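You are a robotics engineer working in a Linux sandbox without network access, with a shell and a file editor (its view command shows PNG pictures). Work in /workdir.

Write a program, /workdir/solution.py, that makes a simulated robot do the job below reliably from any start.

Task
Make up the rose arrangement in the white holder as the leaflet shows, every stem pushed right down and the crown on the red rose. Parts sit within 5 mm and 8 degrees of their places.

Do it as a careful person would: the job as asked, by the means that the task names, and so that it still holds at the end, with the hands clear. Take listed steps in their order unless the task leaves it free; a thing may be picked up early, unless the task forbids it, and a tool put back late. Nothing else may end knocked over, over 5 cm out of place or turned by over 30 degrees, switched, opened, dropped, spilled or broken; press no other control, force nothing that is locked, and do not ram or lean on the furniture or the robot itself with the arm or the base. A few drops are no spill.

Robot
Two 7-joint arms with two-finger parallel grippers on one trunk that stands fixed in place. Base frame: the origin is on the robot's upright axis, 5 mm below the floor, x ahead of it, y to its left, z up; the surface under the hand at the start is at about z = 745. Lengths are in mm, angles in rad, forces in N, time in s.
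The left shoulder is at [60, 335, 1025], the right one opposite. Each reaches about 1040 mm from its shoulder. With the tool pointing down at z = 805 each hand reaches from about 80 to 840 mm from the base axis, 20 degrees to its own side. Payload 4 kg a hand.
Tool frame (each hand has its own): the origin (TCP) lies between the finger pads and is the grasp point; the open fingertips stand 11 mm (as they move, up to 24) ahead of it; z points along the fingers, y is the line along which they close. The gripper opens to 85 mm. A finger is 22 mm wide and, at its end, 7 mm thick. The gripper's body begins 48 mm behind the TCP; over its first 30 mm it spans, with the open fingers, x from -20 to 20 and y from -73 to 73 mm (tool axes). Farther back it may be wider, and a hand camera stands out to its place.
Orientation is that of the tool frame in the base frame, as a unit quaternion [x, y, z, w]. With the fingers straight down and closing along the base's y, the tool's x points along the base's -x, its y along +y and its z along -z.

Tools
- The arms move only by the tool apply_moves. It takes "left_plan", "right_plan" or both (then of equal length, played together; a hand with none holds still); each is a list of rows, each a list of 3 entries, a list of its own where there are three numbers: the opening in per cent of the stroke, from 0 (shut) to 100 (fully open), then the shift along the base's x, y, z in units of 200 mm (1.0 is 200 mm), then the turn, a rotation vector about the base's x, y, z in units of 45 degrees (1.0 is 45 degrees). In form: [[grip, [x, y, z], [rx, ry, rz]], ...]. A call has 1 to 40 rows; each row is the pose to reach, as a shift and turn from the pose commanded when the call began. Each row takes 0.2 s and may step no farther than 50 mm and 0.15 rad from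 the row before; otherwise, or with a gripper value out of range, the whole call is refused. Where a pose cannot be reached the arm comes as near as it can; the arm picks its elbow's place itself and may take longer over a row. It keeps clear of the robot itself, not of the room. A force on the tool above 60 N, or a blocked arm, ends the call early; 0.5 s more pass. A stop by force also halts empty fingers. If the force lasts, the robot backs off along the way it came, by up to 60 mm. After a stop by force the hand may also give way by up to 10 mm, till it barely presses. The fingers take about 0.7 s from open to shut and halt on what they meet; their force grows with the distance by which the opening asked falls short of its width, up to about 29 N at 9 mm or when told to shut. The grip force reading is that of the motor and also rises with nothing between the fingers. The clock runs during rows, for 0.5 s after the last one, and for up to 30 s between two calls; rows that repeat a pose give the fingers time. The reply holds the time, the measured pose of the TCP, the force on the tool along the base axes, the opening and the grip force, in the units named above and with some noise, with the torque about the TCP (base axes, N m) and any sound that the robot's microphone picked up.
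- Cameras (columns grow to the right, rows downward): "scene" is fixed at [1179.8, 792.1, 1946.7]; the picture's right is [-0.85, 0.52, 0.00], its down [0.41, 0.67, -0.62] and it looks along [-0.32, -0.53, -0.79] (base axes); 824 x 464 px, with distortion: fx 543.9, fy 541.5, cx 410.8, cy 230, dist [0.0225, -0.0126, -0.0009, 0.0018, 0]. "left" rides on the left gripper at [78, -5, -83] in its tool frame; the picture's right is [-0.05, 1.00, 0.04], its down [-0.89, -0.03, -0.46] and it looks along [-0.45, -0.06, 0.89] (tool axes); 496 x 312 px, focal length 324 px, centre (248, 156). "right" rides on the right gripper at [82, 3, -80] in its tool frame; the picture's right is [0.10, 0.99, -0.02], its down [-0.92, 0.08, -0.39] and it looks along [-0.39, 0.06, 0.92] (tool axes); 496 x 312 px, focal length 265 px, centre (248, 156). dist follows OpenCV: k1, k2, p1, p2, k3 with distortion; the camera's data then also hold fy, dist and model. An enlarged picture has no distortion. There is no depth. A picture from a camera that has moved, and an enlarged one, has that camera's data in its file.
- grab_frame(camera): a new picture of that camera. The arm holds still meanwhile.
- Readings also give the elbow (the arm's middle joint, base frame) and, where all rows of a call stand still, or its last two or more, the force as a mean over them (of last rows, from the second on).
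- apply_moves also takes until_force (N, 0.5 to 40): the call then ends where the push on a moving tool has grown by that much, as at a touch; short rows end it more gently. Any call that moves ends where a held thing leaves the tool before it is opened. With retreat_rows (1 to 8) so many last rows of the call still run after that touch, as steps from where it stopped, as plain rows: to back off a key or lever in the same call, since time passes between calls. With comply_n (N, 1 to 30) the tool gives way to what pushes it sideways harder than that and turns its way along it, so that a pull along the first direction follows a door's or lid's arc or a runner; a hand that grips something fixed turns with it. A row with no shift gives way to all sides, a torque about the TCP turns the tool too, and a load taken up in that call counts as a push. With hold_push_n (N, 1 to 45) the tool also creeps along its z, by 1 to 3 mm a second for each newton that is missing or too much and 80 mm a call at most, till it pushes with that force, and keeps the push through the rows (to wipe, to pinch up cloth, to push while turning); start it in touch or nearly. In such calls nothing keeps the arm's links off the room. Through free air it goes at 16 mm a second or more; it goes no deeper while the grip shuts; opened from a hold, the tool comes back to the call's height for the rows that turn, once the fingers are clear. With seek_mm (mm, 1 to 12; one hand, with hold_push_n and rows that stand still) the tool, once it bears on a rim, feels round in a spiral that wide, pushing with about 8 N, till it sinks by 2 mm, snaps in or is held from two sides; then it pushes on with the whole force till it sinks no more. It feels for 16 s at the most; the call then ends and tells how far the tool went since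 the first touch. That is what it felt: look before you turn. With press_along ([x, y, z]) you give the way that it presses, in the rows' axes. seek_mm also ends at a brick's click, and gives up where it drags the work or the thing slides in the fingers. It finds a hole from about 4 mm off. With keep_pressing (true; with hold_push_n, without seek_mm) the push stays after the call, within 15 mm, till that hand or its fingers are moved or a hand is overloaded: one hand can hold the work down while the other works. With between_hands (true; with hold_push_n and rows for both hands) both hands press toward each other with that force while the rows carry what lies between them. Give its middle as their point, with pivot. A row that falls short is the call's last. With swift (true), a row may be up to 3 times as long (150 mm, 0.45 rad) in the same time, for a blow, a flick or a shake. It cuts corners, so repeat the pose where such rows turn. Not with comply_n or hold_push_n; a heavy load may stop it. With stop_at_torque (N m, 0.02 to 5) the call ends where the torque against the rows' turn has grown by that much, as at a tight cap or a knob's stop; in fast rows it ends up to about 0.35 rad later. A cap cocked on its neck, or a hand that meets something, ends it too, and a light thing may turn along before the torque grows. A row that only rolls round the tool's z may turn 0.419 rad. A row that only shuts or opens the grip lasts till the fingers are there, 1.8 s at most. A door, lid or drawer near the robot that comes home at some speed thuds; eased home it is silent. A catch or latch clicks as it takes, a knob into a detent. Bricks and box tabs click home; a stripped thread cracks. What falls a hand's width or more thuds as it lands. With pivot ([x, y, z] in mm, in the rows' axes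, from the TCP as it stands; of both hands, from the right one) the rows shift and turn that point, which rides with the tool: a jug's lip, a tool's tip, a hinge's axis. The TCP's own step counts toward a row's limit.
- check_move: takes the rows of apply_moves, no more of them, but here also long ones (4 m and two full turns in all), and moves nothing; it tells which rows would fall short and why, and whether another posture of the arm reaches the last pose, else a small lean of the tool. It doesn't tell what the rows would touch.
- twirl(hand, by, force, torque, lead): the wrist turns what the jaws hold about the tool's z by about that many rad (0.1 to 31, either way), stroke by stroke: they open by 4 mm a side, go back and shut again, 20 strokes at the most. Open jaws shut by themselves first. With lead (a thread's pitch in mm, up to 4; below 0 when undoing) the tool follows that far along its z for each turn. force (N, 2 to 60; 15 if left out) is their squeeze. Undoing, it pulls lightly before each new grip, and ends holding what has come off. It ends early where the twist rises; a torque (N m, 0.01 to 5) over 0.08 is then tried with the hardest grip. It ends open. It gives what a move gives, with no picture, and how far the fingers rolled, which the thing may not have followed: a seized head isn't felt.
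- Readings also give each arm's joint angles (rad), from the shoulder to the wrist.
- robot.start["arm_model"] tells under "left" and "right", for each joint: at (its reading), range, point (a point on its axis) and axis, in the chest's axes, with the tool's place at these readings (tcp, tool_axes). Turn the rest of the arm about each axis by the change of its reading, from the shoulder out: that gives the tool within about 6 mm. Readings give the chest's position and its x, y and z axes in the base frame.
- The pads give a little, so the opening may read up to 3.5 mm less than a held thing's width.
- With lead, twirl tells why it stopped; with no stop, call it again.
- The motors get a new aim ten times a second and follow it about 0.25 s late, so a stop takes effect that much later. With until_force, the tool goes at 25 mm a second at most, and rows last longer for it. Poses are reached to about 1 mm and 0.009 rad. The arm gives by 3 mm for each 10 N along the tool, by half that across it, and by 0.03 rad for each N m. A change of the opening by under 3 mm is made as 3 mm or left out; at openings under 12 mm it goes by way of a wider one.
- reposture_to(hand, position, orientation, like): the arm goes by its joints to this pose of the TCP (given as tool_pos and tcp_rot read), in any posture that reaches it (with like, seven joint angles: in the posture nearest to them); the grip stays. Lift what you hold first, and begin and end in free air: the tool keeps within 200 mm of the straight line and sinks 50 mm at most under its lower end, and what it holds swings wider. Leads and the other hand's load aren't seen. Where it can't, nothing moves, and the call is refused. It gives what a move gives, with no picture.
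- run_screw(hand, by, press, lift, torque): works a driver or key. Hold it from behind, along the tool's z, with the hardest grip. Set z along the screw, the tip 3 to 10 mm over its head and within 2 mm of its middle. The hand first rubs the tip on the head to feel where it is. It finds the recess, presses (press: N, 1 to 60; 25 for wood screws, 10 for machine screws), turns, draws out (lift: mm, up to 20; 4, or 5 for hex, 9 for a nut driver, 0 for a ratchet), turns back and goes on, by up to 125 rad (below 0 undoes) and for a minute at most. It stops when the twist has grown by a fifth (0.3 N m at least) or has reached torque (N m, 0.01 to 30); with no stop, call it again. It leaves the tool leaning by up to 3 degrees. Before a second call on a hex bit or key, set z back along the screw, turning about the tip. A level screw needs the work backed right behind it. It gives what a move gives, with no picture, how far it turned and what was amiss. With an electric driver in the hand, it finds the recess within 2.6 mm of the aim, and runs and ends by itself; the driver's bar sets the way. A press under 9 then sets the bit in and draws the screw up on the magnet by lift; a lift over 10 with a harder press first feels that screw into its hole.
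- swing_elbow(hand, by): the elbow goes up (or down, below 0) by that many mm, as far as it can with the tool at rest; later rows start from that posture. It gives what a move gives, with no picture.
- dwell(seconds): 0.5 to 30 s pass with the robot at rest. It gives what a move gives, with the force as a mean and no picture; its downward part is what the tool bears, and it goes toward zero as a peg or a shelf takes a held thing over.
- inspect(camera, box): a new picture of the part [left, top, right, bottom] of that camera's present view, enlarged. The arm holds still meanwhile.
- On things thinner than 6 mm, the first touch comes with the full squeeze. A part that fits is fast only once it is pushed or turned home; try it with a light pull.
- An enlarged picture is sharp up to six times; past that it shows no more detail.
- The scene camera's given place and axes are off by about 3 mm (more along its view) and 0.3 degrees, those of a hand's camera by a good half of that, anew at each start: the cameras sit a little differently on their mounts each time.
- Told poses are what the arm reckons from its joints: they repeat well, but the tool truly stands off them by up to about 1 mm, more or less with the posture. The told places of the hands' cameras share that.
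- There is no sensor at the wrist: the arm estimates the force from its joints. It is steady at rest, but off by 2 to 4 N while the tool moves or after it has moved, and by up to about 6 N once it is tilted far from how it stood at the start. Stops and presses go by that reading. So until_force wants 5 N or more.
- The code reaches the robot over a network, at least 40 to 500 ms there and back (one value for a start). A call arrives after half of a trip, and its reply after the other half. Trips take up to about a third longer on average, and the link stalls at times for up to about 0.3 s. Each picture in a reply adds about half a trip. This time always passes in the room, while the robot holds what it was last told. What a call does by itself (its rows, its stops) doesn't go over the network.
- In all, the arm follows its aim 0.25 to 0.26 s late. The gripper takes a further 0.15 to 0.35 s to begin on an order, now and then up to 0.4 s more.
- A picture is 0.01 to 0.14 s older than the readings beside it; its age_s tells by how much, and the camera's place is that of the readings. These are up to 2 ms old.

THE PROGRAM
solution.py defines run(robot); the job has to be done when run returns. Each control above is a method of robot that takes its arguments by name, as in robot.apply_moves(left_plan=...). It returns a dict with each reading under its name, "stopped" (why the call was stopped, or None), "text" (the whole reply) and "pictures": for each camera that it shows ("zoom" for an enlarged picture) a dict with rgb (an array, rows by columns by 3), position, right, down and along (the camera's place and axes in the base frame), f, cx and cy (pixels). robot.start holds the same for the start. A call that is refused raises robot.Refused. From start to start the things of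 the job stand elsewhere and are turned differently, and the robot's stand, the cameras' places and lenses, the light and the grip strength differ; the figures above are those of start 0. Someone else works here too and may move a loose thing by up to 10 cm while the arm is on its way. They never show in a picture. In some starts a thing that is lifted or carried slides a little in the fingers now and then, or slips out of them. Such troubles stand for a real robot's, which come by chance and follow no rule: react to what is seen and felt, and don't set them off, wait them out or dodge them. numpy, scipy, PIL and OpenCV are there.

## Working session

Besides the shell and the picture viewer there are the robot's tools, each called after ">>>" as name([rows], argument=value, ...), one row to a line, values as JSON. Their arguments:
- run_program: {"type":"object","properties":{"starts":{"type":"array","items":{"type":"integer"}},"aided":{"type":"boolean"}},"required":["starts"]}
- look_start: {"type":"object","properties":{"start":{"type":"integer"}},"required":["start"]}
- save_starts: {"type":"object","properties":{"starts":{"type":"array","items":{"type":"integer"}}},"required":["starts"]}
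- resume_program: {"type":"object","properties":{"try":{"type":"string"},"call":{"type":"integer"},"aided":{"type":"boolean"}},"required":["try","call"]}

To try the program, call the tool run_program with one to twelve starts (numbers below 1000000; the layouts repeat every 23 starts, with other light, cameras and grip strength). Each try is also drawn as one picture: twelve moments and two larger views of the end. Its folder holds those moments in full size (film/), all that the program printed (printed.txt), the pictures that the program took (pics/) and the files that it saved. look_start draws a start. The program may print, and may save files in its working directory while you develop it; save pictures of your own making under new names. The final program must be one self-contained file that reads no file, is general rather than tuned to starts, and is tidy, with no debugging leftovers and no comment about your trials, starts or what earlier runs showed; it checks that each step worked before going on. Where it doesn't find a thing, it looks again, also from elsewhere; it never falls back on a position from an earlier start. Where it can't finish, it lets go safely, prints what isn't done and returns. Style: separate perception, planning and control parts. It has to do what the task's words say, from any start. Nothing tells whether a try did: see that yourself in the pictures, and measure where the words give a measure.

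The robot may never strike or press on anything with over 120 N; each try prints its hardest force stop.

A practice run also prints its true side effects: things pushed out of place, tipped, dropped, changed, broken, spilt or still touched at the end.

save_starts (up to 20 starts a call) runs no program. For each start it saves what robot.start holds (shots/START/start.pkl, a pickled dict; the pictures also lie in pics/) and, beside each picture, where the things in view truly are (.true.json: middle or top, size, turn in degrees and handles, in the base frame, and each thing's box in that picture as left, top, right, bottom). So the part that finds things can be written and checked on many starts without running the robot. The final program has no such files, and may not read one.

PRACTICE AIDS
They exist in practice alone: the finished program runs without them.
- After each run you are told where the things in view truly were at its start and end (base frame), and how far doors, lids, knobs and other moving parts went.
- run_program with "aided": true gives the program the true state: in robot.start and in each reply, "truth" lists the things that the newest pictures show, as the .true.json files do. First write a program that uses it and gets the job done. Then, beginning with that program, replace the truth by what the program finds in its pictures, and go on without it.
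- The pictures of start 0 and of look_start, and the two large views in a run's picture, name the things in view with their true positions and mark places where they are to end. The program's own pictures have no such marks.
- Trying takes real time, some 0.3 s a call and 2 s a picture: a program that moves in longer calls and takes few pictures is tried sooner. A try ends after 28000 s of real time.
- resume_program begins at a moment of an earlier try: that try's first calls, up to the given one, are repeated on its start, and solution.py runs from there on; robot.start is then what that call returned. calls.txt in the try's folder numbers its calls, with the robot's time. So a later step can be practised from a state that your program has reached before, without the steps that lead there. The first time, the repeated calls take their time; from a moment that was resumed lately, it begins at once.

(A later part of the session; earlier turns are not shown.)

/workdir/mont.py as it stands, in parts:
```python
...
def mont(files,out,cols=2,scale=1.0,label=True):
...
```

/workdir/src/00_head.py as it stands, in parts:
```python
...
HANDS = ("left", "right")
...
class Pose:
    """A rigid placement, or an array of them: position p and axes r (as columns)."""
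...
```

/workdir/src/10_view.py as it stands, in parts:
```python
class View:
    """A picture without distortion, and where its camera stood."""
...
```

```bash
cd /workdir && cat src/40_kin.py src/42_solids.py src/44_route.py src/46_viewpoints.py
```

```text
class Kinematics:
    """One arm as a ball shoulder, a hinged elbow and a ball wrist."""

    SWIVELS = np.radians([0, -20, 20, -40, 40, -60, 60, -80, 80])

    def __init__(self, model, chest):
        points = np.array(model["point"] + [model["tcp"]], float)
        axes = unit(np.array(model["axis"], float))
        tool = np.array(model["tool_axes"], float).T
        for j, reading in enumerate(model["at"]):
            back = turn(-reading * axes[j])
            points[j + 1:] = (points[j + 1:] - points[j]) @ back.T + points[j]
            axes[j + 1:] = axes[j + 1:] @ back.T
            tool = back @ tool
        frame = axes_from(points[7] - points[5], np.cross(axes[1], points[7] - points[5]))
        self.signs = np.sign([axes[j] @ frame[:, 2 - j % 2] for j in range(7)])
        heights = (points - points[0]) @ frame[:, 2]
        self.upper, self.fore, self.hand = np.diff(heights[[1, 3, 5, 7]])
        self.shoulder = chest.point(*(points[0] + heights[1] * frame[:, 2]))
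        self.frame = chest.r @ frame
        self.tool = frame.T @ tool
        self.limits = np.array(model["range"], float)
        self.side = np.sign(self.shoulder[1])

    @staticmethod
    def _euler(r):
        """z-y-z angles of rotation matrices, the middle one positive."""
        first = np.arctan2(r[..., 1, 2], r[..., 0, 2])
        last = np.arctan2(r[..., 2, 1], -r[..., 2, 0])
        return first, np.arccos(np.clip(r[..., 2, 2], -1, 1)), last

    def forward(self, joints):
        """Tool pose, elbow and wrist for joint angles (..., 7)."""
        angles = np.asarray(joints, float) * self.signs
        r, frames = self.frame, []
        for j in range(7):
            r = r @ turn(angles[..., j, None] * np.eye(3)[2 - j % 2])
            frames.append(r)
        elbow = self.shoulder + self.upper * frames[1][..., 2]
        wrist = elbow + self.fore * frames[3][..., 2]
        return Pose(wrist + self.hand * r[..., 2], r @ self.tool), elbow, wrist

    def postures(self, pose):
        """Joint angles (..., swivel, 7) for tool poses, and how awkward each is (inf: out of range)."""
        flange = pose.r @ self.tool.T
        span = pose.p - self.hand * flange[..., 2] - self.shoulder
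        length = norm(span)[..., None]
        line = unit(span)[..., None, :]
        top = unit(across(UP, line))
        out = np.cos(self.SWIVELS)[:, None] * top + np.sin(self.SWIVELS)[:, None] * np.cross(top, line)
        lift = np.arccos(np.clip((self.upper ** 2 + length ** 2 - self.fore ** 2) / (2 * self.upper * length), -1, 1))
        bend = np.arccos(np.clip((length ** 2 - self.upper ** 2 - self.fore ** 2) / (2 * self.upper * self.fore), -1, 1))
        hinge = np.cross(out, line)

        def link(angle):
            z = np.cos(angle)[..., None] * line + np.sin(angle)[..., None] * out
            return np.stack([np.cross(hinge, z), hinge, z], axis=-1)

        shoulder = self._euler(self.frame.T @ link(lift))
        wrist = self._euler(np.swapaxes(link(lift - bend), -1, -2) @ flange[..., None, :, :])
        behind = np.abs(shoulder[2]) > np.pi / 2 + 0.4
        shoulder = (wrap(shoulder[0] + np.pi * behind), np.where(behind, -1, 1) * shoulder[1],
                    wrap(shoulder[2] + np.pi * behind))
        joints = np.stack([*shoulder, bend + 0 * wrist[0], *wrist], axis=-1) * self.signs
        room = np.minimum(joints - self.limits[:, 0], self.limits[:, 1] - joints)
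        room[..., 3] = np.minimum(room[..., 3], joints[..., 3] - 0.25)
        room[..., 5] = np.minimum(room[..., 5], np.abs(joints[..., 5]) - 0.1)
        inward = np.maximum(0, -self.side * self.SWIVELS)
        cost = 0.5 * self.SWIVELS ** 2 + inward ** 2 + 6 * np.sum(np.maximum(0, 0.5 - room) ** 2, axis=-1)
        elbow = self.shoulder + self.upper * link(lift)[..., 2]
        return joints, np.where((room.min(axis=-1) > 0.1) & (norm(elbow[..., :2]) > 170), cost, np.inf)


def segment_distance(points, a, b):
    along = np.clip(dot(points - a, b - a) / max(dot(b - a, b - a), 1e-9), 0, 1)
    return norm(points - a - along[..., None] * (b - a))


class Rod:
    def __init__(self, a, b, radius):
        self.a, self.b, self.radius = a, b, radius
        self.middle, self.extent = (a + b) / 2, norm(b - a) / 2 + radius

    def distance(self, points):
        return segment_distance(points, self.a, self.b) - self.radius


class Box:
    def __init__(self, pose, half):
        self.pose, self.half = pose, np.asarray(half, float)
        self.middle, self.extent = pose.p, norm(self.half)

    def distance(self, points):
        over = np.abs(self.pose.local(points)) - self.half
        return norm(np.maximum(over, 0)) + np.minimum(over.max(axis=-1), 0)


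class Lathe:
    """A solid of revolution whose section is a convex polygon of (radius, height), anticlockwise."""

    def __init__(self, pose, section):
        self.pose, self.section = pose, np.asarray(section, float)
        height = (self.section[:, 1].min() + self.section[:, 1].max()) / 2
        self.middle, self.extent = pose.point(0, 0, height), norm(self.section - [0, height]).max()

    def distance(self, points):
        local = self.pose.local(points)
        flat = np.stack([np.hypot(local[..., 0], local[..., 1]), local[..., 2]], axis=-1)
        nearest, inside = np.inf, True
        for a, b in zip(self.section, np.roll(self.section, -1, axis=0)):
            if a[0] or b[0]:
                nearest = np.minimum(nearest, segment_distance(flat, a, b))
                inside = inside & ((flat - a) @ [a[1] - b[1], b[0] - a[0]] > 0)
        return np.where(inside, -nearest, nearest)


def clearance(poses, balls, solids, floor, cap=30.0):
    """Least gap, up to cap, from balls (x, y, z, radius) that ride on each pose to the solids and the floor."""
    points = poses.place(balls[:, :3])
    radii = np.broadcast_to(balls[:, 3], points.shape[:-1])
    gaps = np.minimum(points[..., 2] - radii - floor, cap)
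    for solid in solids:
        offset = points - solid.middle
        near = dot(offset, offset) < (solid.extent + cap + radii) ** 2
        if near.any():
            gaps[near] = np.minimum(gaps[near], solid.distance(points[near]) - radii[near])
    return gaps.min(axis=-1)


def fingertip_reach(opening):
    """How far the fingertips stand ahead of the TCP."""
    return np.sqrt(57.5 ** 2 - (opening / 2 - 5.7) ** 2) - 33


def hand_balls(opening):
    """The gripper, its camera and the wrist as balls in the tool frame."""
    tip, face = fingertip_reach(opening), opening / 2
    knuckle, outer = np.array([face + 7.5, tip - 44.5]), np.array([face + 25.5, tip - 51])
    crank = np.array([56 + 0.08 * opening, -63 - 0.28 * opening])
    finger = [(x, face + 3.7, z, 4.2) for x in (-7.5, 0, 7.5) for z in np.linspace(tip - 3.5, tip - 35, 6)]
    finger += [(x, *yz, 7) for x in (-7, 7) for yz in [(face + 11, tip - 37), (face + 18, tip - 45)]]
    finger += [(x, *yz, 7.5) for x in (-7, 7) for yz in np.linspace(outer, crank, 4)]
    finger += [(x, *yz, 7) for x in (-13, 0, 13) for yz in np.linspace(knuckle, [13, -77], 5)[:-1]]
    body = [(0, y, z, 17) for y, z in ((0, -64), (-22, -78), (22, -78), (0, -90))]
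    body += [(22 * np.cos(a), 22 * np.sin(a), -112, 17) for a in np.arange(6) * np.pi / 3]
    body += [(0, 0, z, r) for z, r in ((-140, 41), (-180, 41), (-220, 43), (-265, 48), (-310, 55))]
    body += [(-45, y, z, 15) for y in (-8, 8) for z in (-93, -111)]
    body += [(82, 0, -97, 22), (55, 0, -110, 11)]
    body += [(x, y, -149, 16) for x in (48, 68) for y in (-35, -12, 12, 35)]
    return np.array(finger + [(x, -y, z, r) for x, y, z, r in finger] + body, float)


def follow(kinematics, path, joints):
    """Postures along a path of poses, each near the given joint angles; None where the arm can't follow."""
    options, cost = kinematics.postures(path)
    strayed = np.abs(options - joints[:, None])[..., 3:].max(axis=-1)
    cost = np.where(strayed < 1.5, cost + 0.3 * norm(options - joints[:, None]) ** 2, np.inf)
    if not np.isfinite(cost.min(axis=1)[2:-1]).all():
        return None
    chosen = options[np.arange(len(joints)), cost.argmin(axis=1)]
    return np.where(np.isfinite(cost.min(axis=1))[:, None], chosen, joints)


def plan_route(kinematics, start, joints, goal, posture, balls, solids, floor):
    """The shortest of some arched ways to the goal that keeps clear: (poses, postures, gap), or None."""
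    size = max(np.abs(posture - joints).max() / 0.12, norm(goal.p - start.p) / 20, 14)
    t = np.linspace(0, 1, int(size) + 1)[:, None]
    swept = joints + t * (posture - joints)
    free = kinematics.forward(swept)[0]
    straight = start.p + t * (goal.p - start.p)
    swung = free.p + (1 - t) * (start.p - free.p[0]) + t * (goal.p - free.p[-1])
    axes = turn((1 - t) * turn_between(free.r[0], start.r) + t * turn_between(free.r[-1], goal.r)) @ free.r
    direct = turn(t * turn_between(start.r, goal.r)) @ start.r
    if norm(turn_between(axes, direct)).max() < 0.6:
        axes = direct
    arch = np.sin(np.pi * t)
    inward = unit(across(kinematics.shoulder - straight, UP))
    wanted = min(20.0, clearance(Pose(straight, axes)[[0, -1]], balls, solids, floor).min() - 0.5)
    best = None
    for lift in (0, 40, 90, 150, 220):
        for line in (straight, straight + 70 * arch * inward, swung, straight + 160 * arch * inward):
            path = Pose(line + lift * np.minimum(1, 1.6 * arch) * UP, axes)
            postures = follow(kinematics, path, swept)
            if postures is None:
                continue
            gap = clearance(path, balls, solids, floor).min()
            if gap >= wanted:
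                return path, postures, np.inf
            if best is None or gap > best[2]:
                best = path, postures, gap
    return best


def sight_is_free(eyes, target, solids, spare=12.0):
    """Whether nothing stands between each eye and the target, leaving out the last bit before it."""
    lengths = norm(eyes - target)[:, None]
    steps = spare + (lengths - spare) * np.linspace(0, 1, 40) ** 2
    points = target + steps[..., None] * unit(eyes - target)[:, None]
    free = np.ones(len(eyes), bool)
    for solid in solids:
        free &= solid.distance(points).min(axis=1) > 2
    return free


def eyes_around(target, distances, elevations):
    """Camera places on shells round a target."""
    azimuth, elevation, distance = np.meshgrid(np.radians(np.arange(0, 360, 15)), np.radians(elevations), distances)
    ways = heading(azimuth) * np.cos(elevation)[..., None] + np.sin(elevation)[..., None] * UP
    return np.unique((target + distance[..., None] * ways).reshape(-1, 3).round(1), axis=0)


def viewpoints(kinematics, joints, mount, target, eyes, eye_cost, solids, floor, roll=0.0):
    """Tool poses and postures that aim a hand's camera at the target from one of the eyes, best first."""
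    usable = np.argsort(eye_cost)[:min(250, np.isfinite(eye_cost).sum())]
    if not len(usable):
        return []
    eyes, eye_cost = eyes[usable], eye_cost[usable]
    rolls = turn(np.outer(np.radians(np.arange(0, 360, 20)), UP)) @ turn([-0.1, 0, 0])
    axes = axes_from(target - eyes)[:, None] @ rolls
    tools = Pose(np.repeat(eyes, len(rolls), axis=0), axes.reshape(-1, 3, 3)) @ mount.inverse()
    options, cost = kinematics.postures(tools)
    cost = cost + 0.15 * norm(options - joints) + (1.0 if roll else 0.04) * (options[..., 6] - roll) ** 2 + np.repeat(eye_cost, len(rolls))[:, None]
    order = np.argsort(cost.min(axis=1))[:min(600, np.isfinite(cost.min(axis=1)).sum())]
    order = order[clearance(tools[order], hand_balls(85), solids, floor) > 22]
    return [(tools[i], options[i, cost[i].argmin()], cost[i].min()) for i in order[[k for k in (0, 5, 20, 80, 200) if k < len(order)]]]
```

```bash
cd /workdir && cat src/60_arm.py src/62_cameras.py exp/rec.py exp/e5.py; cat dev.py tab.py mont.py
```

```text
class Trouble(Exception):
    """A step didn't go as planned."""


class Arm:
    """Moves one arm and keeps its latest readings."""

    ROW_TURN = 0.14

    def __init__(self, robot, hand, readings):
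        self.robot, self.hand, self.readings = robot, hand, readings
        chest = Pose(readings["chest position"], np.array(readings["chest axes"]).T)
        self.kinematics = Kinematics(readings["arm_model"][hand], chest)
        self.opening = min(self.width, 85.0)
        self.load = np.zeros((0, 4))

    pose = property(lambda self: Pose(self.readings[self.hand + "_tool_pos"],
                                      Rotation.from_quat(self.readings[self.hand + "_tcp_rot"]).as_matrix()))
    joints = property(lambda self: np.array(self.readings[self.hand + "_joint angles"]))
    width = property(lambda self: self.readings[self.hand + "_width"])
    force = property(lambda self: np.array(self.readings[self.hand + "_ft_force"]))

    def solids(self):
        """The arm as an obstacle for the other one."""
        _, elbow, wrist = self.kinematics.forward(self.joints)
        pose = self.pose
        return [Rod(self.kinematics.shoulder, elbow, 65), Rod(elbow, wrist, 65), Rod(wrist, pose.point(0, 0, -40), 80),
                Rod(pose.point(70, 0, -150), pose.point(80, 0, -95), 45)]

    def _note(self, reply):
        self.readings.update({key: value for key, value in reply.items() if key != "pictures"})
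        return reply["stopped"]

    def _rows(self, poses, step):
        """Rows that lead through the poses in steps that the robot takes."""
        start = last = self.pose
        rows = []
        for pose in poses:
            twist = turn_between(last.r, pose.r)
            count = max(1, int(np.ceil(max(norm(pose.p - last.p) / step, norm(twist) / self.ROW_TURN))))
            for t in np.arange(1, count + 1) / count:
                shift = last.p + t * (pose.p - last.p) - start.p
                swing = turn_between(start.r, turn(t * twist) @ last.r)
                if rows and swing @ rows[-1][2] < -5:
                    swing = swing - 2 * np.pi * unit(swing)
                rows.append([self.opening / 0.85, (shift / 200).tolist(), (swing / (np.pi / 4)).tolist()])
            last = pose
        return rows

    def _play(self, rows, **options):
        return self._note(self.robot.apply_moves(**{self.hand + "_plan": rows}, **options))

    def line(self, goal, step=25.0, **options):
        """Goes straight to a pose; gives why it was stopped, if it was."""
        return self._play(self._rows([goal], max(step, norm(goal.p - self.pose.p) / 39)), **options)

    def grip(self, opening):
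        self.opening = float(np.clip(opening, 0, 85))
        return self._play([[self.opening / 0.85, [0, 0, 0], [0, 0, 0]]] * 3)

    def is_at(self, goal, within=4.0):
        return norm(self.pose.p - goal.p) < within and norm(turn_between(self.pose.r, goal.r)) < 0.05

    def reposture(self, goal, posture):
        try:
            return self._note(self.robot.reposture_to(
                hand=self.hand, position=goal.p.tolist(), orientation=Rotation.from_matrix(goal.r).as_quat().tolist(),
                like=posture.tolist()))
        except self.robot.Refused as refusal:
            raise Trouble(f"the {self.hand} arm can't change its posture: {refusal}") from None

    def run(self, path, postures):
        """Follows a planned route: by rows where the robot finds them in reach, else by its joints."""
        strides = np.maximum(norm(np.diff(path.p, axis=0)) / 45, norm(turn_between(path.r[:-1], path.r[1:])) / self.ROW_TURN)
        rows_before = np.concatenate([[0], np.cumsum(np.ceil(strides))])
        done = 0
        while done < len(strides):
            end = max(done + 1, np.searchsorted(rows_before, rows_before[done] + 37) - 1)
            rows = self._rows([path[i] for i in range(done + 1, end + 1)], 45)
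            if "fall short" in self.robot.check_move(**{self.hand + "_plan": rows})["text"]:
                end = min(done + 8, len(strides))
                stopped = self.reposture(path[end], postures[end])
            else:
                stopped = self._play(rows)
            if stopped or not self.is_at(path[end], 8):
                raise Trouble(f"the {self.hand} arm stopped on its way: {stopped}")
            done = end

    def travel(self, goal, solids, floor, posture=None):
        """Goes through free air to a pose, and ends in about the given or the easiest posture."""
        if posture is None:
            options, cost = self.kinematics.postures(goal)
            if not np.isfinite(cost.min()):
                raise Trouble(f"a pose is out of the {self.hand} arm's reach")
            posture = options[np.argmin(cost + 0.1 * norm(options - self.joints))]
        balls = np.vstack([hand_balls(self.width), self.load])
        route = plan_route(self.kinematics, self.pose, self.joints, goal, posture, balls, solids, floor)
        if route is None or route[2] < 4:
            raise Trouble(f"there is no clear way for the {self.hand} arm")
        self.run(*route[:2])
        if norm(np.subtract(*self.kinematics.forward([self.joints, posture])[1])) > 90:
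            self.reposture(goal, posture)


class Cameras:
    """Takes pictures, and keeps how each camera truly sits against what the robot tells."""

    def __init__(self, robot, arms):
        self.robot, self.arms = robot, arms
        self.corrections = {name: Pose(np.zeros(3), np.eye(3)) for name in HANDS + ("scene",)}
        given = robot.start["pictures"]
        self.first = {name: View(given[name], name, self.corrections) if name in given else self.whole(name)
                      for name in self.corrections}
        self.mounts = {hand: arms[hand].pose.inverse() @ self.first[hand].told for hand in HANDS}

    def _view(self, picture, camera):
        return View(picture, camera, self.corrections)

    def whole(self, camera):
        return self._view(self.robot.grab_frame(camera=camera)["pictures"][camera], camera)

    def close_up(self, camera, points, margin):
        """An enlarged picture that takes in the points and a margin (mm) round them."""
        lens = self.first[camera]
        pose = self.arms[camera].pose @ self.mounts[camera] if camera in HANDS else lens.told
        pixels, scale = lens.project(np.atleast_2d(points), pose @ self.corrections[camera])
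        low = np.clip((pixels - margin * scale[:, None]).min(axis=0), 0, lens.size - 30)
        high = np.clip((pixels + margin * scale[:, None]).max(axis=0), low + 30, lens.size)
        if np.max((high - low) / lens.size) > 0.9:
            return self.whole(camera)
        box = [int(value) for value in (*low, *high)]
        return self._view(self.robot.inspect(camera=camera, box=box)["pictures"]["zoom"], camera)

import pickle, time
LOG=[]
def _record(self,picture,camera,_old=Cameras._view):
    rd=self.arms['left'].readings
    LOG.append(dict(pic={k:v for k,v in picture.items() if k!='rgb'},png=cv2.imencode('.png',np.ascontiguousarray(picture['rgb']))[1],camera=camera,tag=TAG[0],
       rd={k:v for k,v in rd.items() if k.startswith(('left_','right_','time'))}))
    return _old(self,picture,camera)
TAG=['']
Cameras._view=_record
def dump(robot): pickle.dump(dict(start=dict(robot.start),log=LOG),open('log.pkl','wb'))
def run(robot):
    rd=dict(robot.start); A={h:Arm(robot,h,rd) for h in HANDS}; C=Cameras(robot,A)
    T=robot.start['truth']; g=lambda n:[t for t in T if n in t['name']]
    ho=g('holder')[0]; H=np.array([*ho['centre'][:2],ho['foot_top_z'][1]],float); z0=ho['foot_top_z'][0]
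    B=np.mean([t['centre'] for t in g('stem rose')],axis=0); B[2]=z0
    oth=lambda h:A['left' if h=='right' else 'right']
    def look(h,target,want,floor=1005,roll=0):
        a=A[h]; d=norm(want-target); eyes=eyes_around(target,[d*.9,d,d*1.15],[45,55,65,75,85]); t=time.time()
        for pose,q,c in viewpoints(a.kinematics,a.joints,C.mounts[h],target,eyes,norm(eyes-want)/100,oth(h).solids(),floor,roll):
            try: a.travel(pose,oth(h).solids(),floor,q); return
            except Trouble as e: print('trouble',e)
        print('no view')
    def park(h):
        a=A[h]; k=a.kinematics; b=bearing(H-k.shoulder)+k.side*1.15; b=k.side*max(k.side*b,.7)
        t=time.time(); a.travel(Pose(k.shoulder+400*heading(b)+90*UP,axes_from(-UP,heading(b))),oth(h).solids(),950)
    try:
        first='left' if norm(B-A['left'].kinematics.shoulder)>norm(B-A['right'].kinematics.shoulder) else 'right'
        for h in HANDS: A[h].grip(14)
        park(oth(first).hand)
        for h in (first,oth(first).hand):
            b=bearing(A[h].kinematics.shoulder-H); TAG[0]='holder'
            for da in (-1,1):
                look(h,H,H+130*heading(b+da)+370*UP,roll=da*1.2); C.whole(h); C.close_up(h,H,90)
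            look(h,H,H+20*heading(b)+190*UP,880,1.2); C.close_up(h,H,75); look(h,H,H+20*heading(b)+190*UP,880,-1.2); C.close_up(h,H,75)
            if h==first: park(h)
        b=bearing(A[h].kinematics.shoulder-B); TAG[0]='block'; A[h].line(A[h].pose.shifted(100*UP))
        for da in (0,2.1,-2.1):
            look(h,B+60*heading(b+da),B+170*heading(b+da)+430*UP); C.whole(h)
        park(h); TAG[0]='scene'
        C.whole('scene'); C.close_up('scene',H,100); C.close_up('scene',B,300); C.close_up('scene',H,480)
    finally: dump(robot)
import json,cv2,numpy as np,glob,pickle,os
np.set_printoptions(precision=2,suppress=True,linewidth=170)
def loadpic(path):
    path=path[:-4] if path.endswith('.png') else path
    d=json.load(open(path+'.json')); d={k:(np.array(v) if isinstance(v,list) else v) for k,v in d.items()}
    d['rgb']=cv2.imread(path+'.png')[:,:,::-1].copy(); return d
def onplane(p,uv,z):
    uv=np.atleast_2d(uv); r=p['along']+np.outer((uv[:,0]-p['cx'])/p['f'],p['right'])+np.outer((uv[:,1]-p['cy'])/p['f'],p['down'])
    return p['position']+r*((z-p['position'][2])/r[:,2])[:,None]
import json,sys
def load(i):
    d={}
    for c in ('scene','right','left'):
        for t in json.load(open(f'shots/{i}/pics/000_{c}.true.json'))['things']:
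            d[(t['name'],tuple(t.get('centre',t.get('top'))))]=t
    return list(d.values())
if __name__=='__main__':
  for i in range(16,26):
    T=load(i)
    def f(t): return '(%d,%d,%d y%d t%d)'%(*t['centre'],t['yaw'],t['tilt'])
    g=lambda n:[t for t in T if t['name']==n]
    print(i,'H',f(g('flower holder')[0]),'F',[f(t) for t in g('pleated frill')],'C',[f(t) for t in g('little crown')],'B',[f(t) for t in g('stem block')], 'n',len(g('cream stem rose')),len(g('red stem rose')),len(g('butterfly pick')))
    print('    ',' '.join(t['name'][0]+f(t) for t in T if 'rose' in t['name'] and t['tilt']>20))
    print('    ',{t['name'][:7]:[int(x) for x in t['size']] for t in T}.values())
import sys,cv2,numpy as np
def mont(files,out,cols=2,scale=1.0,label=True):
    ims=[cv2.imread(f) if isinstance(f,str) else f for f in files]
    ims=[cv2.resize(i,None,fx=scale,fy=scale,interpolation=cv2.INTER_AREA if scale<1 else cv2.INTER_CUBIC) for i in ims]
    h=max(i.shape[0] for i in ims); w=max(i.shape[1] for i in ims)
    rows=(len(ims)+cols-1)//cols
    M=np.zeros((rows*h,cols*w,3),np.uint8)
    for k,i in enumerate(ims):
        if label and isinstance(files[k],str): cv2.putText(i,files[k].split('/')[-1][:-4],(4,14),0,0.45,(0,0,255),1)
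        M[k//cols*h:k//cols*h+i.shape[0],k%cols*w:k%cols*w+i.shape[1]]=i
    cv2.imwrite(out,M)
if __name__=='__main__':
    mont(sys.argv[4:],sys.argv[1],int(sys.argv[2]),float(sys.argv[3]))
```

```bash
cd /workdir && cat > sv.py <<'EOF'
import pickle,cv2,numpy as np,glob,sys
np.set_printoptions(precision=2,suppress=True,linewidth=170)
def load(d):
    L=pickle.load(open(d+'/log.pkl','rb'))
    for e in L['log']: e['pic']['rgb']=cv2.imdecode(e['png'],1)
    return L
DIRS=sorted(glob.glob('runs/011_start*'),key=lambda s:int(s.split('start')[1]))+['runs/010_start17']
if __name__=='__main__':
    from mont import mont
    L=load(sys.argv[1])
    for i,e in enumerate(L['log']): print(i,e['camera'],e['tag'],e['pic']['rgb'].shape,round(e['pic']['f']))
    mont([e['pic']['rgb'][:,:,::-1].copy() for e in L['log'] if e['camera']!='scene'],'viz/a.png',4,1)
    mont([e['pic']['rgb'][:,:,::-1].copy() for e in L['log'] if e['camera']=='scene'],'viz/b.png',2,1)
    for t in L['start']['truth']: print(t)
EOF
python3 sv.py runs/011_start0
```

```text
0 left holder (312, 496, 3) 324
1 left holder (312, 496, 3) 678
2 left holder (312, 496, 3) 324
3 left holder (312, 496, 3) 678
4 left holder (312, 496, 3) 404
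5 left holder (312, 496, 3) 401
6 right holder (312, 496, 3) 265
7 right holder (312, 496, 3) 678
8 right holder (312, 496, 3) 265
9 right holder (312, 496, 3) 672
10 right holder (312, 496, 3) 396
11 right holder (312, 496, 3) 396
12 right block (312, 496, 3) 265
13 right block (312, 496, 3) 265
14 right block (312, 496, 3) 265
15 scene scene (464, 824, 3) 544
16 scene scene (460, 824, 3) 3234
17 scene scene (460, 824, 3) 1280
18 scene scene (460, 824, 3) 673
{'name': 'flower holder', 'centre': [701.0, 57.0, 795.0], 'size': [180.0, 180.0, 99.0], 'yaw': -56.0, 'tilt': 0, 'foot_top_z': [745.0, 844.0]}
{'name': 'pleated frill', 'centre': [858.0, 329.0, 778.0], 'size': [218.0, 218.0, 66.0], 'yaw': -150.0, 'tilt': 0, 'foot_top_z': [745.0, 811.0]}
{'name': 'cream stem rose', 'centre': [396.0, -123.0, 767.0], 'size': [44.0, 44.0, 89.0], 'yaw': 24.0, 'tilt': 90, 'foot_top_z': [745.0, 790.0]}
{'name': 'cream stem rose', 'centre': [409.0, -306.0, 767.0], 'size': [44.0, 44.0, 89.0], 'yaw': -133.0, 'tilt': 90, 'foot_top_z': [739.0, 794.0]}
{'name': 'cream stem rose', 'centre': [658.0, -44.0, 783.0], 'size': [44.0, 44.0, 89.0], 'yaw': 163.0, 'tilt': 137, 'foot_top_z': [732.0, 834.0]}
{'name': 'cream stem rose', 'centre': [581.0, -195.0, 795.0], 'size': [44.0, 44.0, 89.0], 'yaw': 162.0, 'tilt': 5, 'foot_top_z': [748.0, 842.0]}
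{'name': 'cream stem rose', 'centre': [651.0, -195.0, 795.0], 'size': [44.0, 44.0, 89.0], 'yaw': -63.0, 'tilt': 2, 'foot_top_z': [750.0, 841.0]}
{'name': 'cream stem rose', 'centre': [619.0, -256.0, 795.0], 'size': [44.0, 44.0, 89.0], 'yaw': -6.0, 'tilt': 2, 'foot_top_z': [750.0, 841.0]}
{'name': 'red stem rose', 'centre': [548.0, -259.0, 808.0], 'size': [44.0, 44.0, 114.0], 'yaw': -111.0, 'tilt': 3, 'foot_top_z': [750.0, 865.0]}
{'name': 'butterfly pick', 'centre': [720.0, -192.0, 818.0], 'size': [49.0, 5.0, 134.0], 'yaw': -118.0, 'tilt': 3, 'foot_top_z': [751.0, 885.0]}
{'name': 'butterfly pick', 'centre': [688.0, -253.0, 818.0], 'size': [49.0, 5.0, 134.0], 'yaw': -118.0, 'tilt': 3, 'foot_top_z': [751.0, 885.0]}
{'name': 'butterfly pick', 'centre': [656.0, -313.0, 818.0], 'size': [49.0, 5.0, 134.0], 'yaw': -118.0, 'tilt': 3, 'foot_top_z': [751.0, 885.0]}
{'name': 'little crown', 'centre': [727.0, 223.0, 756.0], 'size': [36.0, 36.0, 21.0], 'yaw': -138.0, 'tilt': 0, 'foot_top_z': [745.0, 766.0]}
{'name': 'stem block', 'centre': [599.0, -206.0, 764.0], 'size': [189.0, 227.0, 38.0], 'yaw': -118.0, 'tilt': 0, 'foot_top_z': [745.0, 783.0]}
```

View /workdir/viz/a.png

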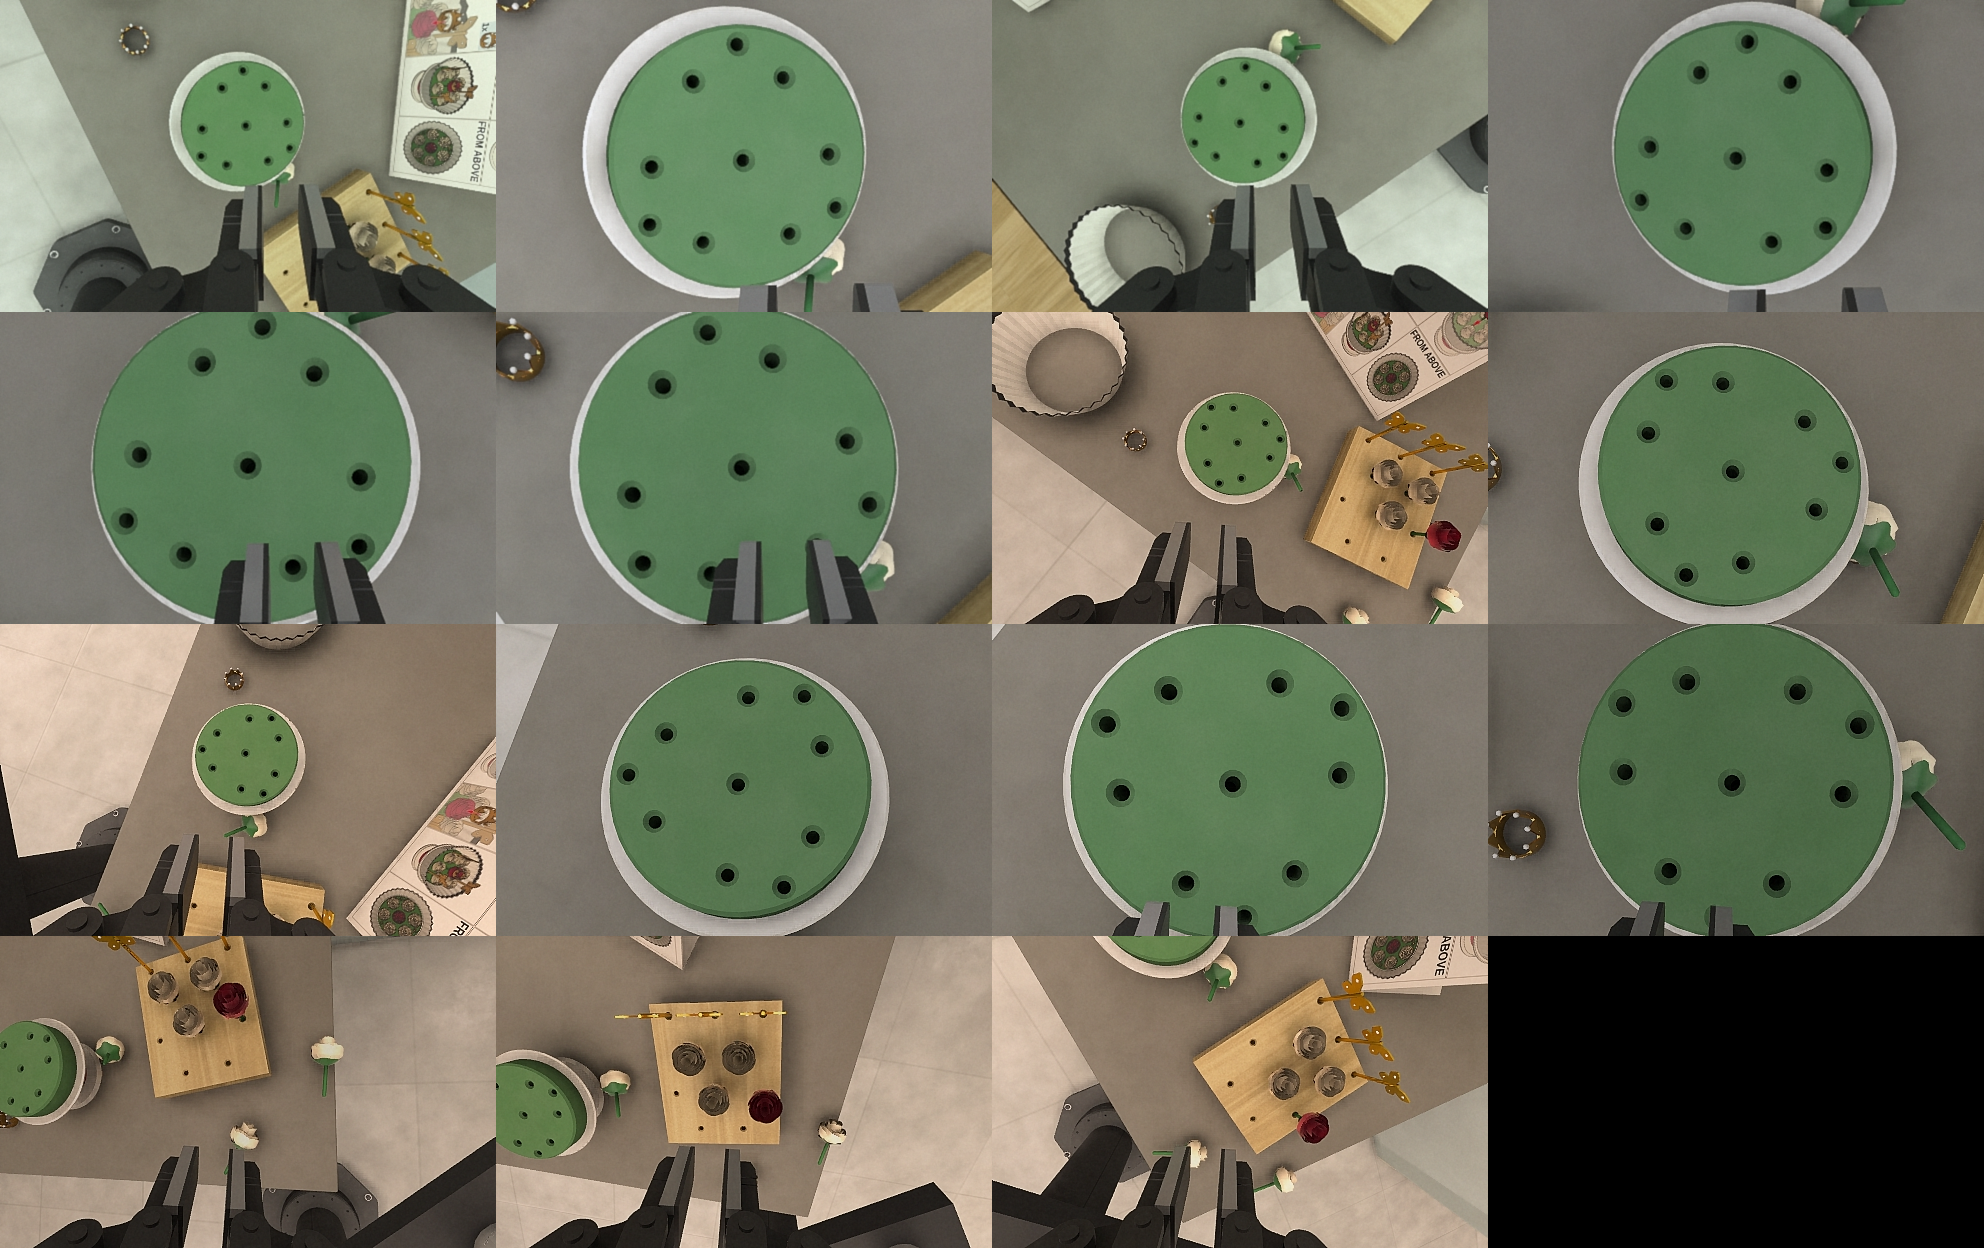

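View /workdir/viz/b.png

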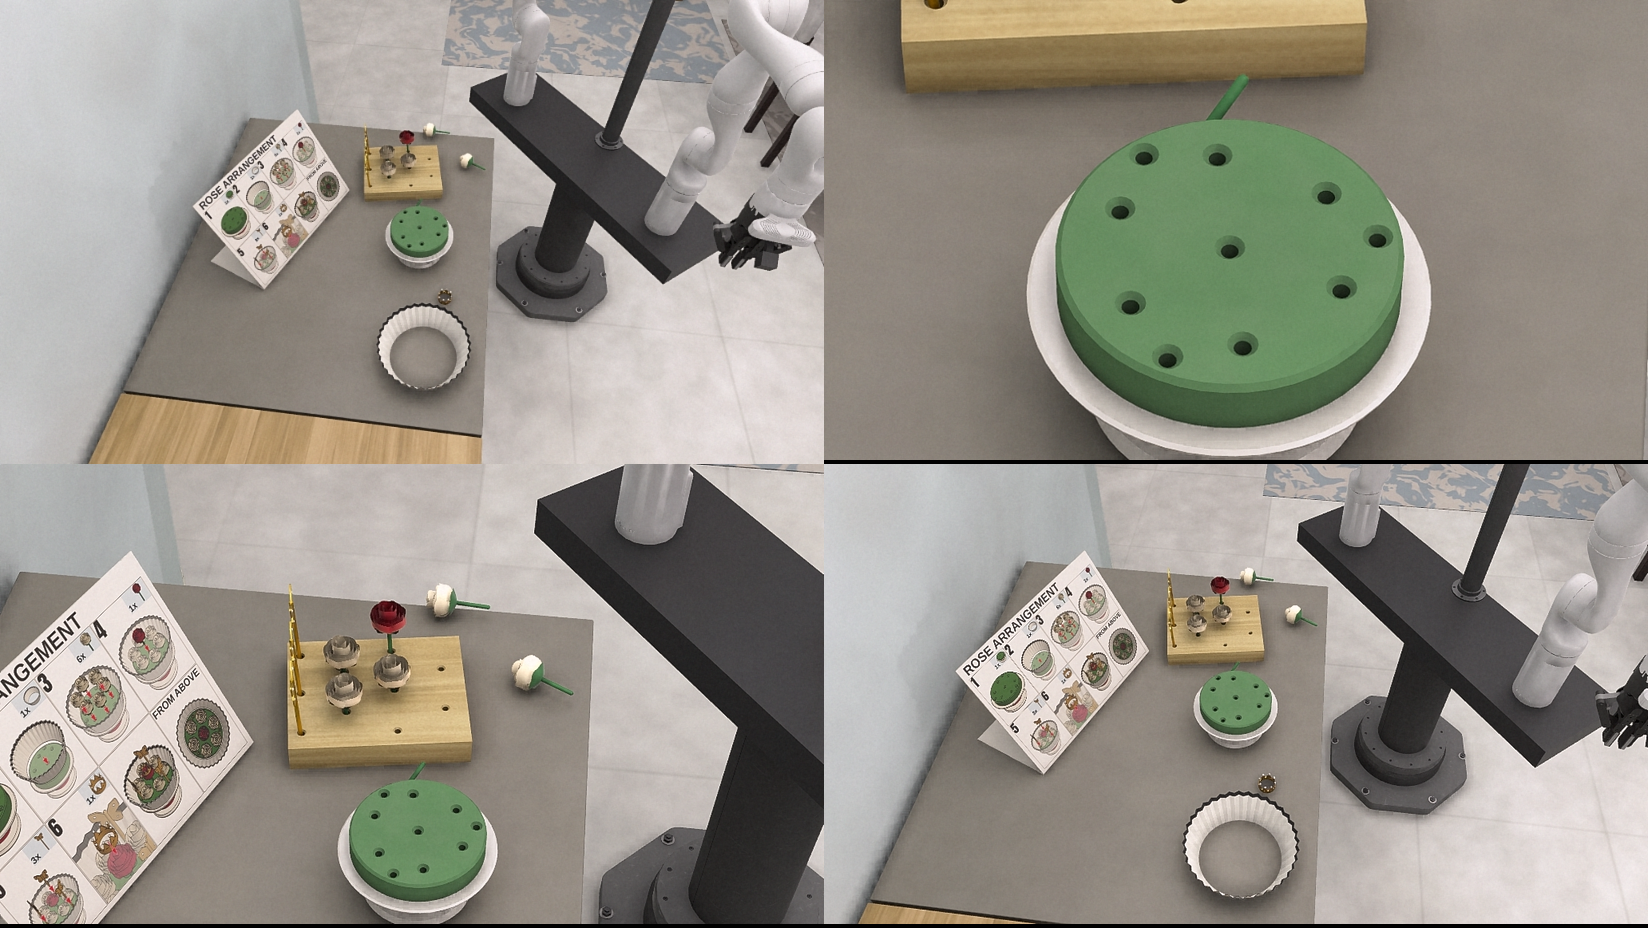

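```bash
cd /workdir && cat > t.py <<'EOF'
from sv import *
from mont import mont
ims=[]
for d in DIRS[1:]:
    L=load(d); im=L['log'][-1]['pic']['rgb'][:,:,::-1].copy(); cv2.putText(im,d,(4,14),0,.5,(0,0,255)); ims.append(im)
mont(ims,'viz/a.png',3,0.8)
EOF
python3 t.py
```

```text
(no output)
```

View /workdir/viz/a.png

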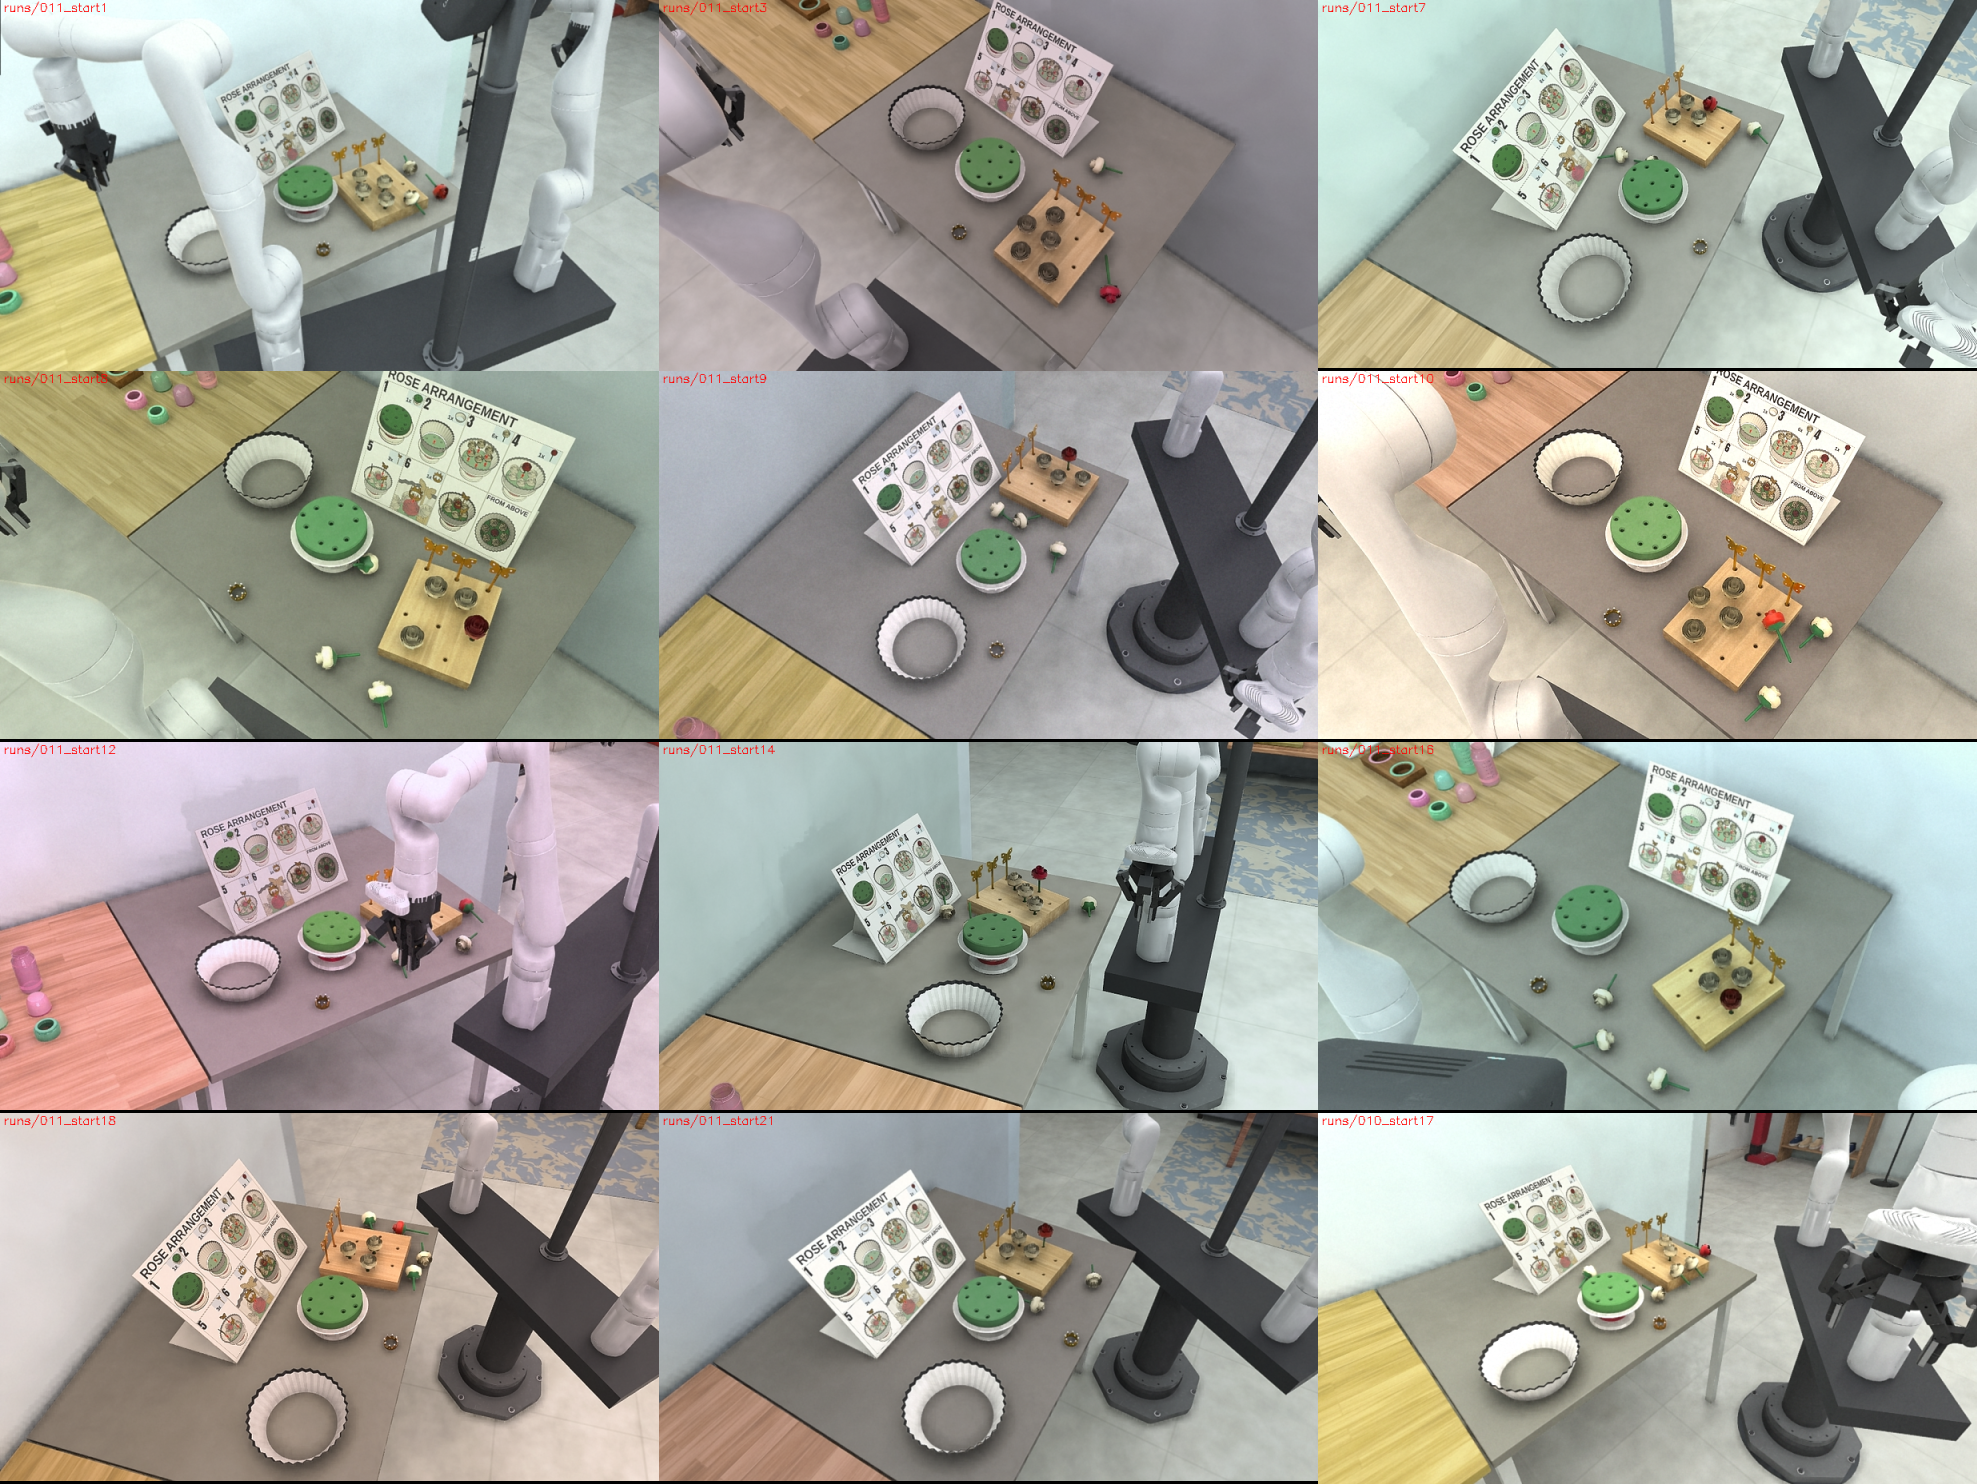

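```bash
cd /workdir && cat > lib.py <<'EOF'
import glob as _g
for _f in sorted(_g.glob('/workdir/src/*.py')): exec(compile(open(_f).read(),_f,'exec'))
from sv import load,DIRS
from mont import mont
import sys,time,pickle
def views_of(L,corr=None):
    corr=corr or {n:Pose(np.zeros(3),np.eye(3)) for n in HANDS+('scene',)}
    V=[]
    for e in L['log']:
        v=View(e['pic'],e['camera'],corr); v.tag=e['tag']; v.rd=e['rd']; V.append(v)
    return V,corr
def truth(L,n): return [t for t in L['start']['truth'] if n in t['name']]
def bgr(v): return v.rgb[:,:,::-1].copy()
def grey(m): return cv2.cvtColor((np.clip(m,0,1)*255).astype(np.uint8),cv2.COLOR_GRAY2BGR)
EOF
cat > t.py <<'EOF'
from lib import *
ims=[]
for d,i in ((DIRS[1],12),(DIRS[2],13),(DIRS[4],14),(DIRS[6],12),(DIRS[7],13),(DIRS[9],14)):
    V,_=views_of(load(d)); v=V[i]
    l=np.log(cv2.GaussianBlur(v.rgb.astype(np.float32),(0,0),0.7)+12)
    a=l[...,0]-l[...,1]; b=l[...,1]-l[...,2]
    m=(np.hypot(a,b)<.3)&(l[...,1]>4.1)&(v.rgb.max(axis=2)<245); print(np.median(a[m]),np.median(b[m]),np.exp(np.median(l[...,1][m])))
    a-=np.median(a[m]); b-=np.median(b[m])
    cm=lambda x:cv2.applyColorMap((np.clip(x,0,1)*255).astype(np.uint8),cv2.COLORMAP_TURBO)
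    g=l.mean(axis=2); tex=cv2.GaussianBlur(np.abs(g-cv2.medianBlur(g,5)),(0,0),2)
    ims+=[bgr(v),cm(a/2+.5),cm(b/2+.25),cm(tex*25)]
mont(ims,'viz/a.png',4,1)
EOF
python3 t.py
```

```text
-0.019109726 -0.011040688 153.70294
0.036242962 0.07260275 138.19788
-0.019909382 0.061895847 162.38277
0.06600428 0.038322926 131.03212
0.083268404 0.04411745 162.6623
0.067442894 -0.011080265 158.26646
```

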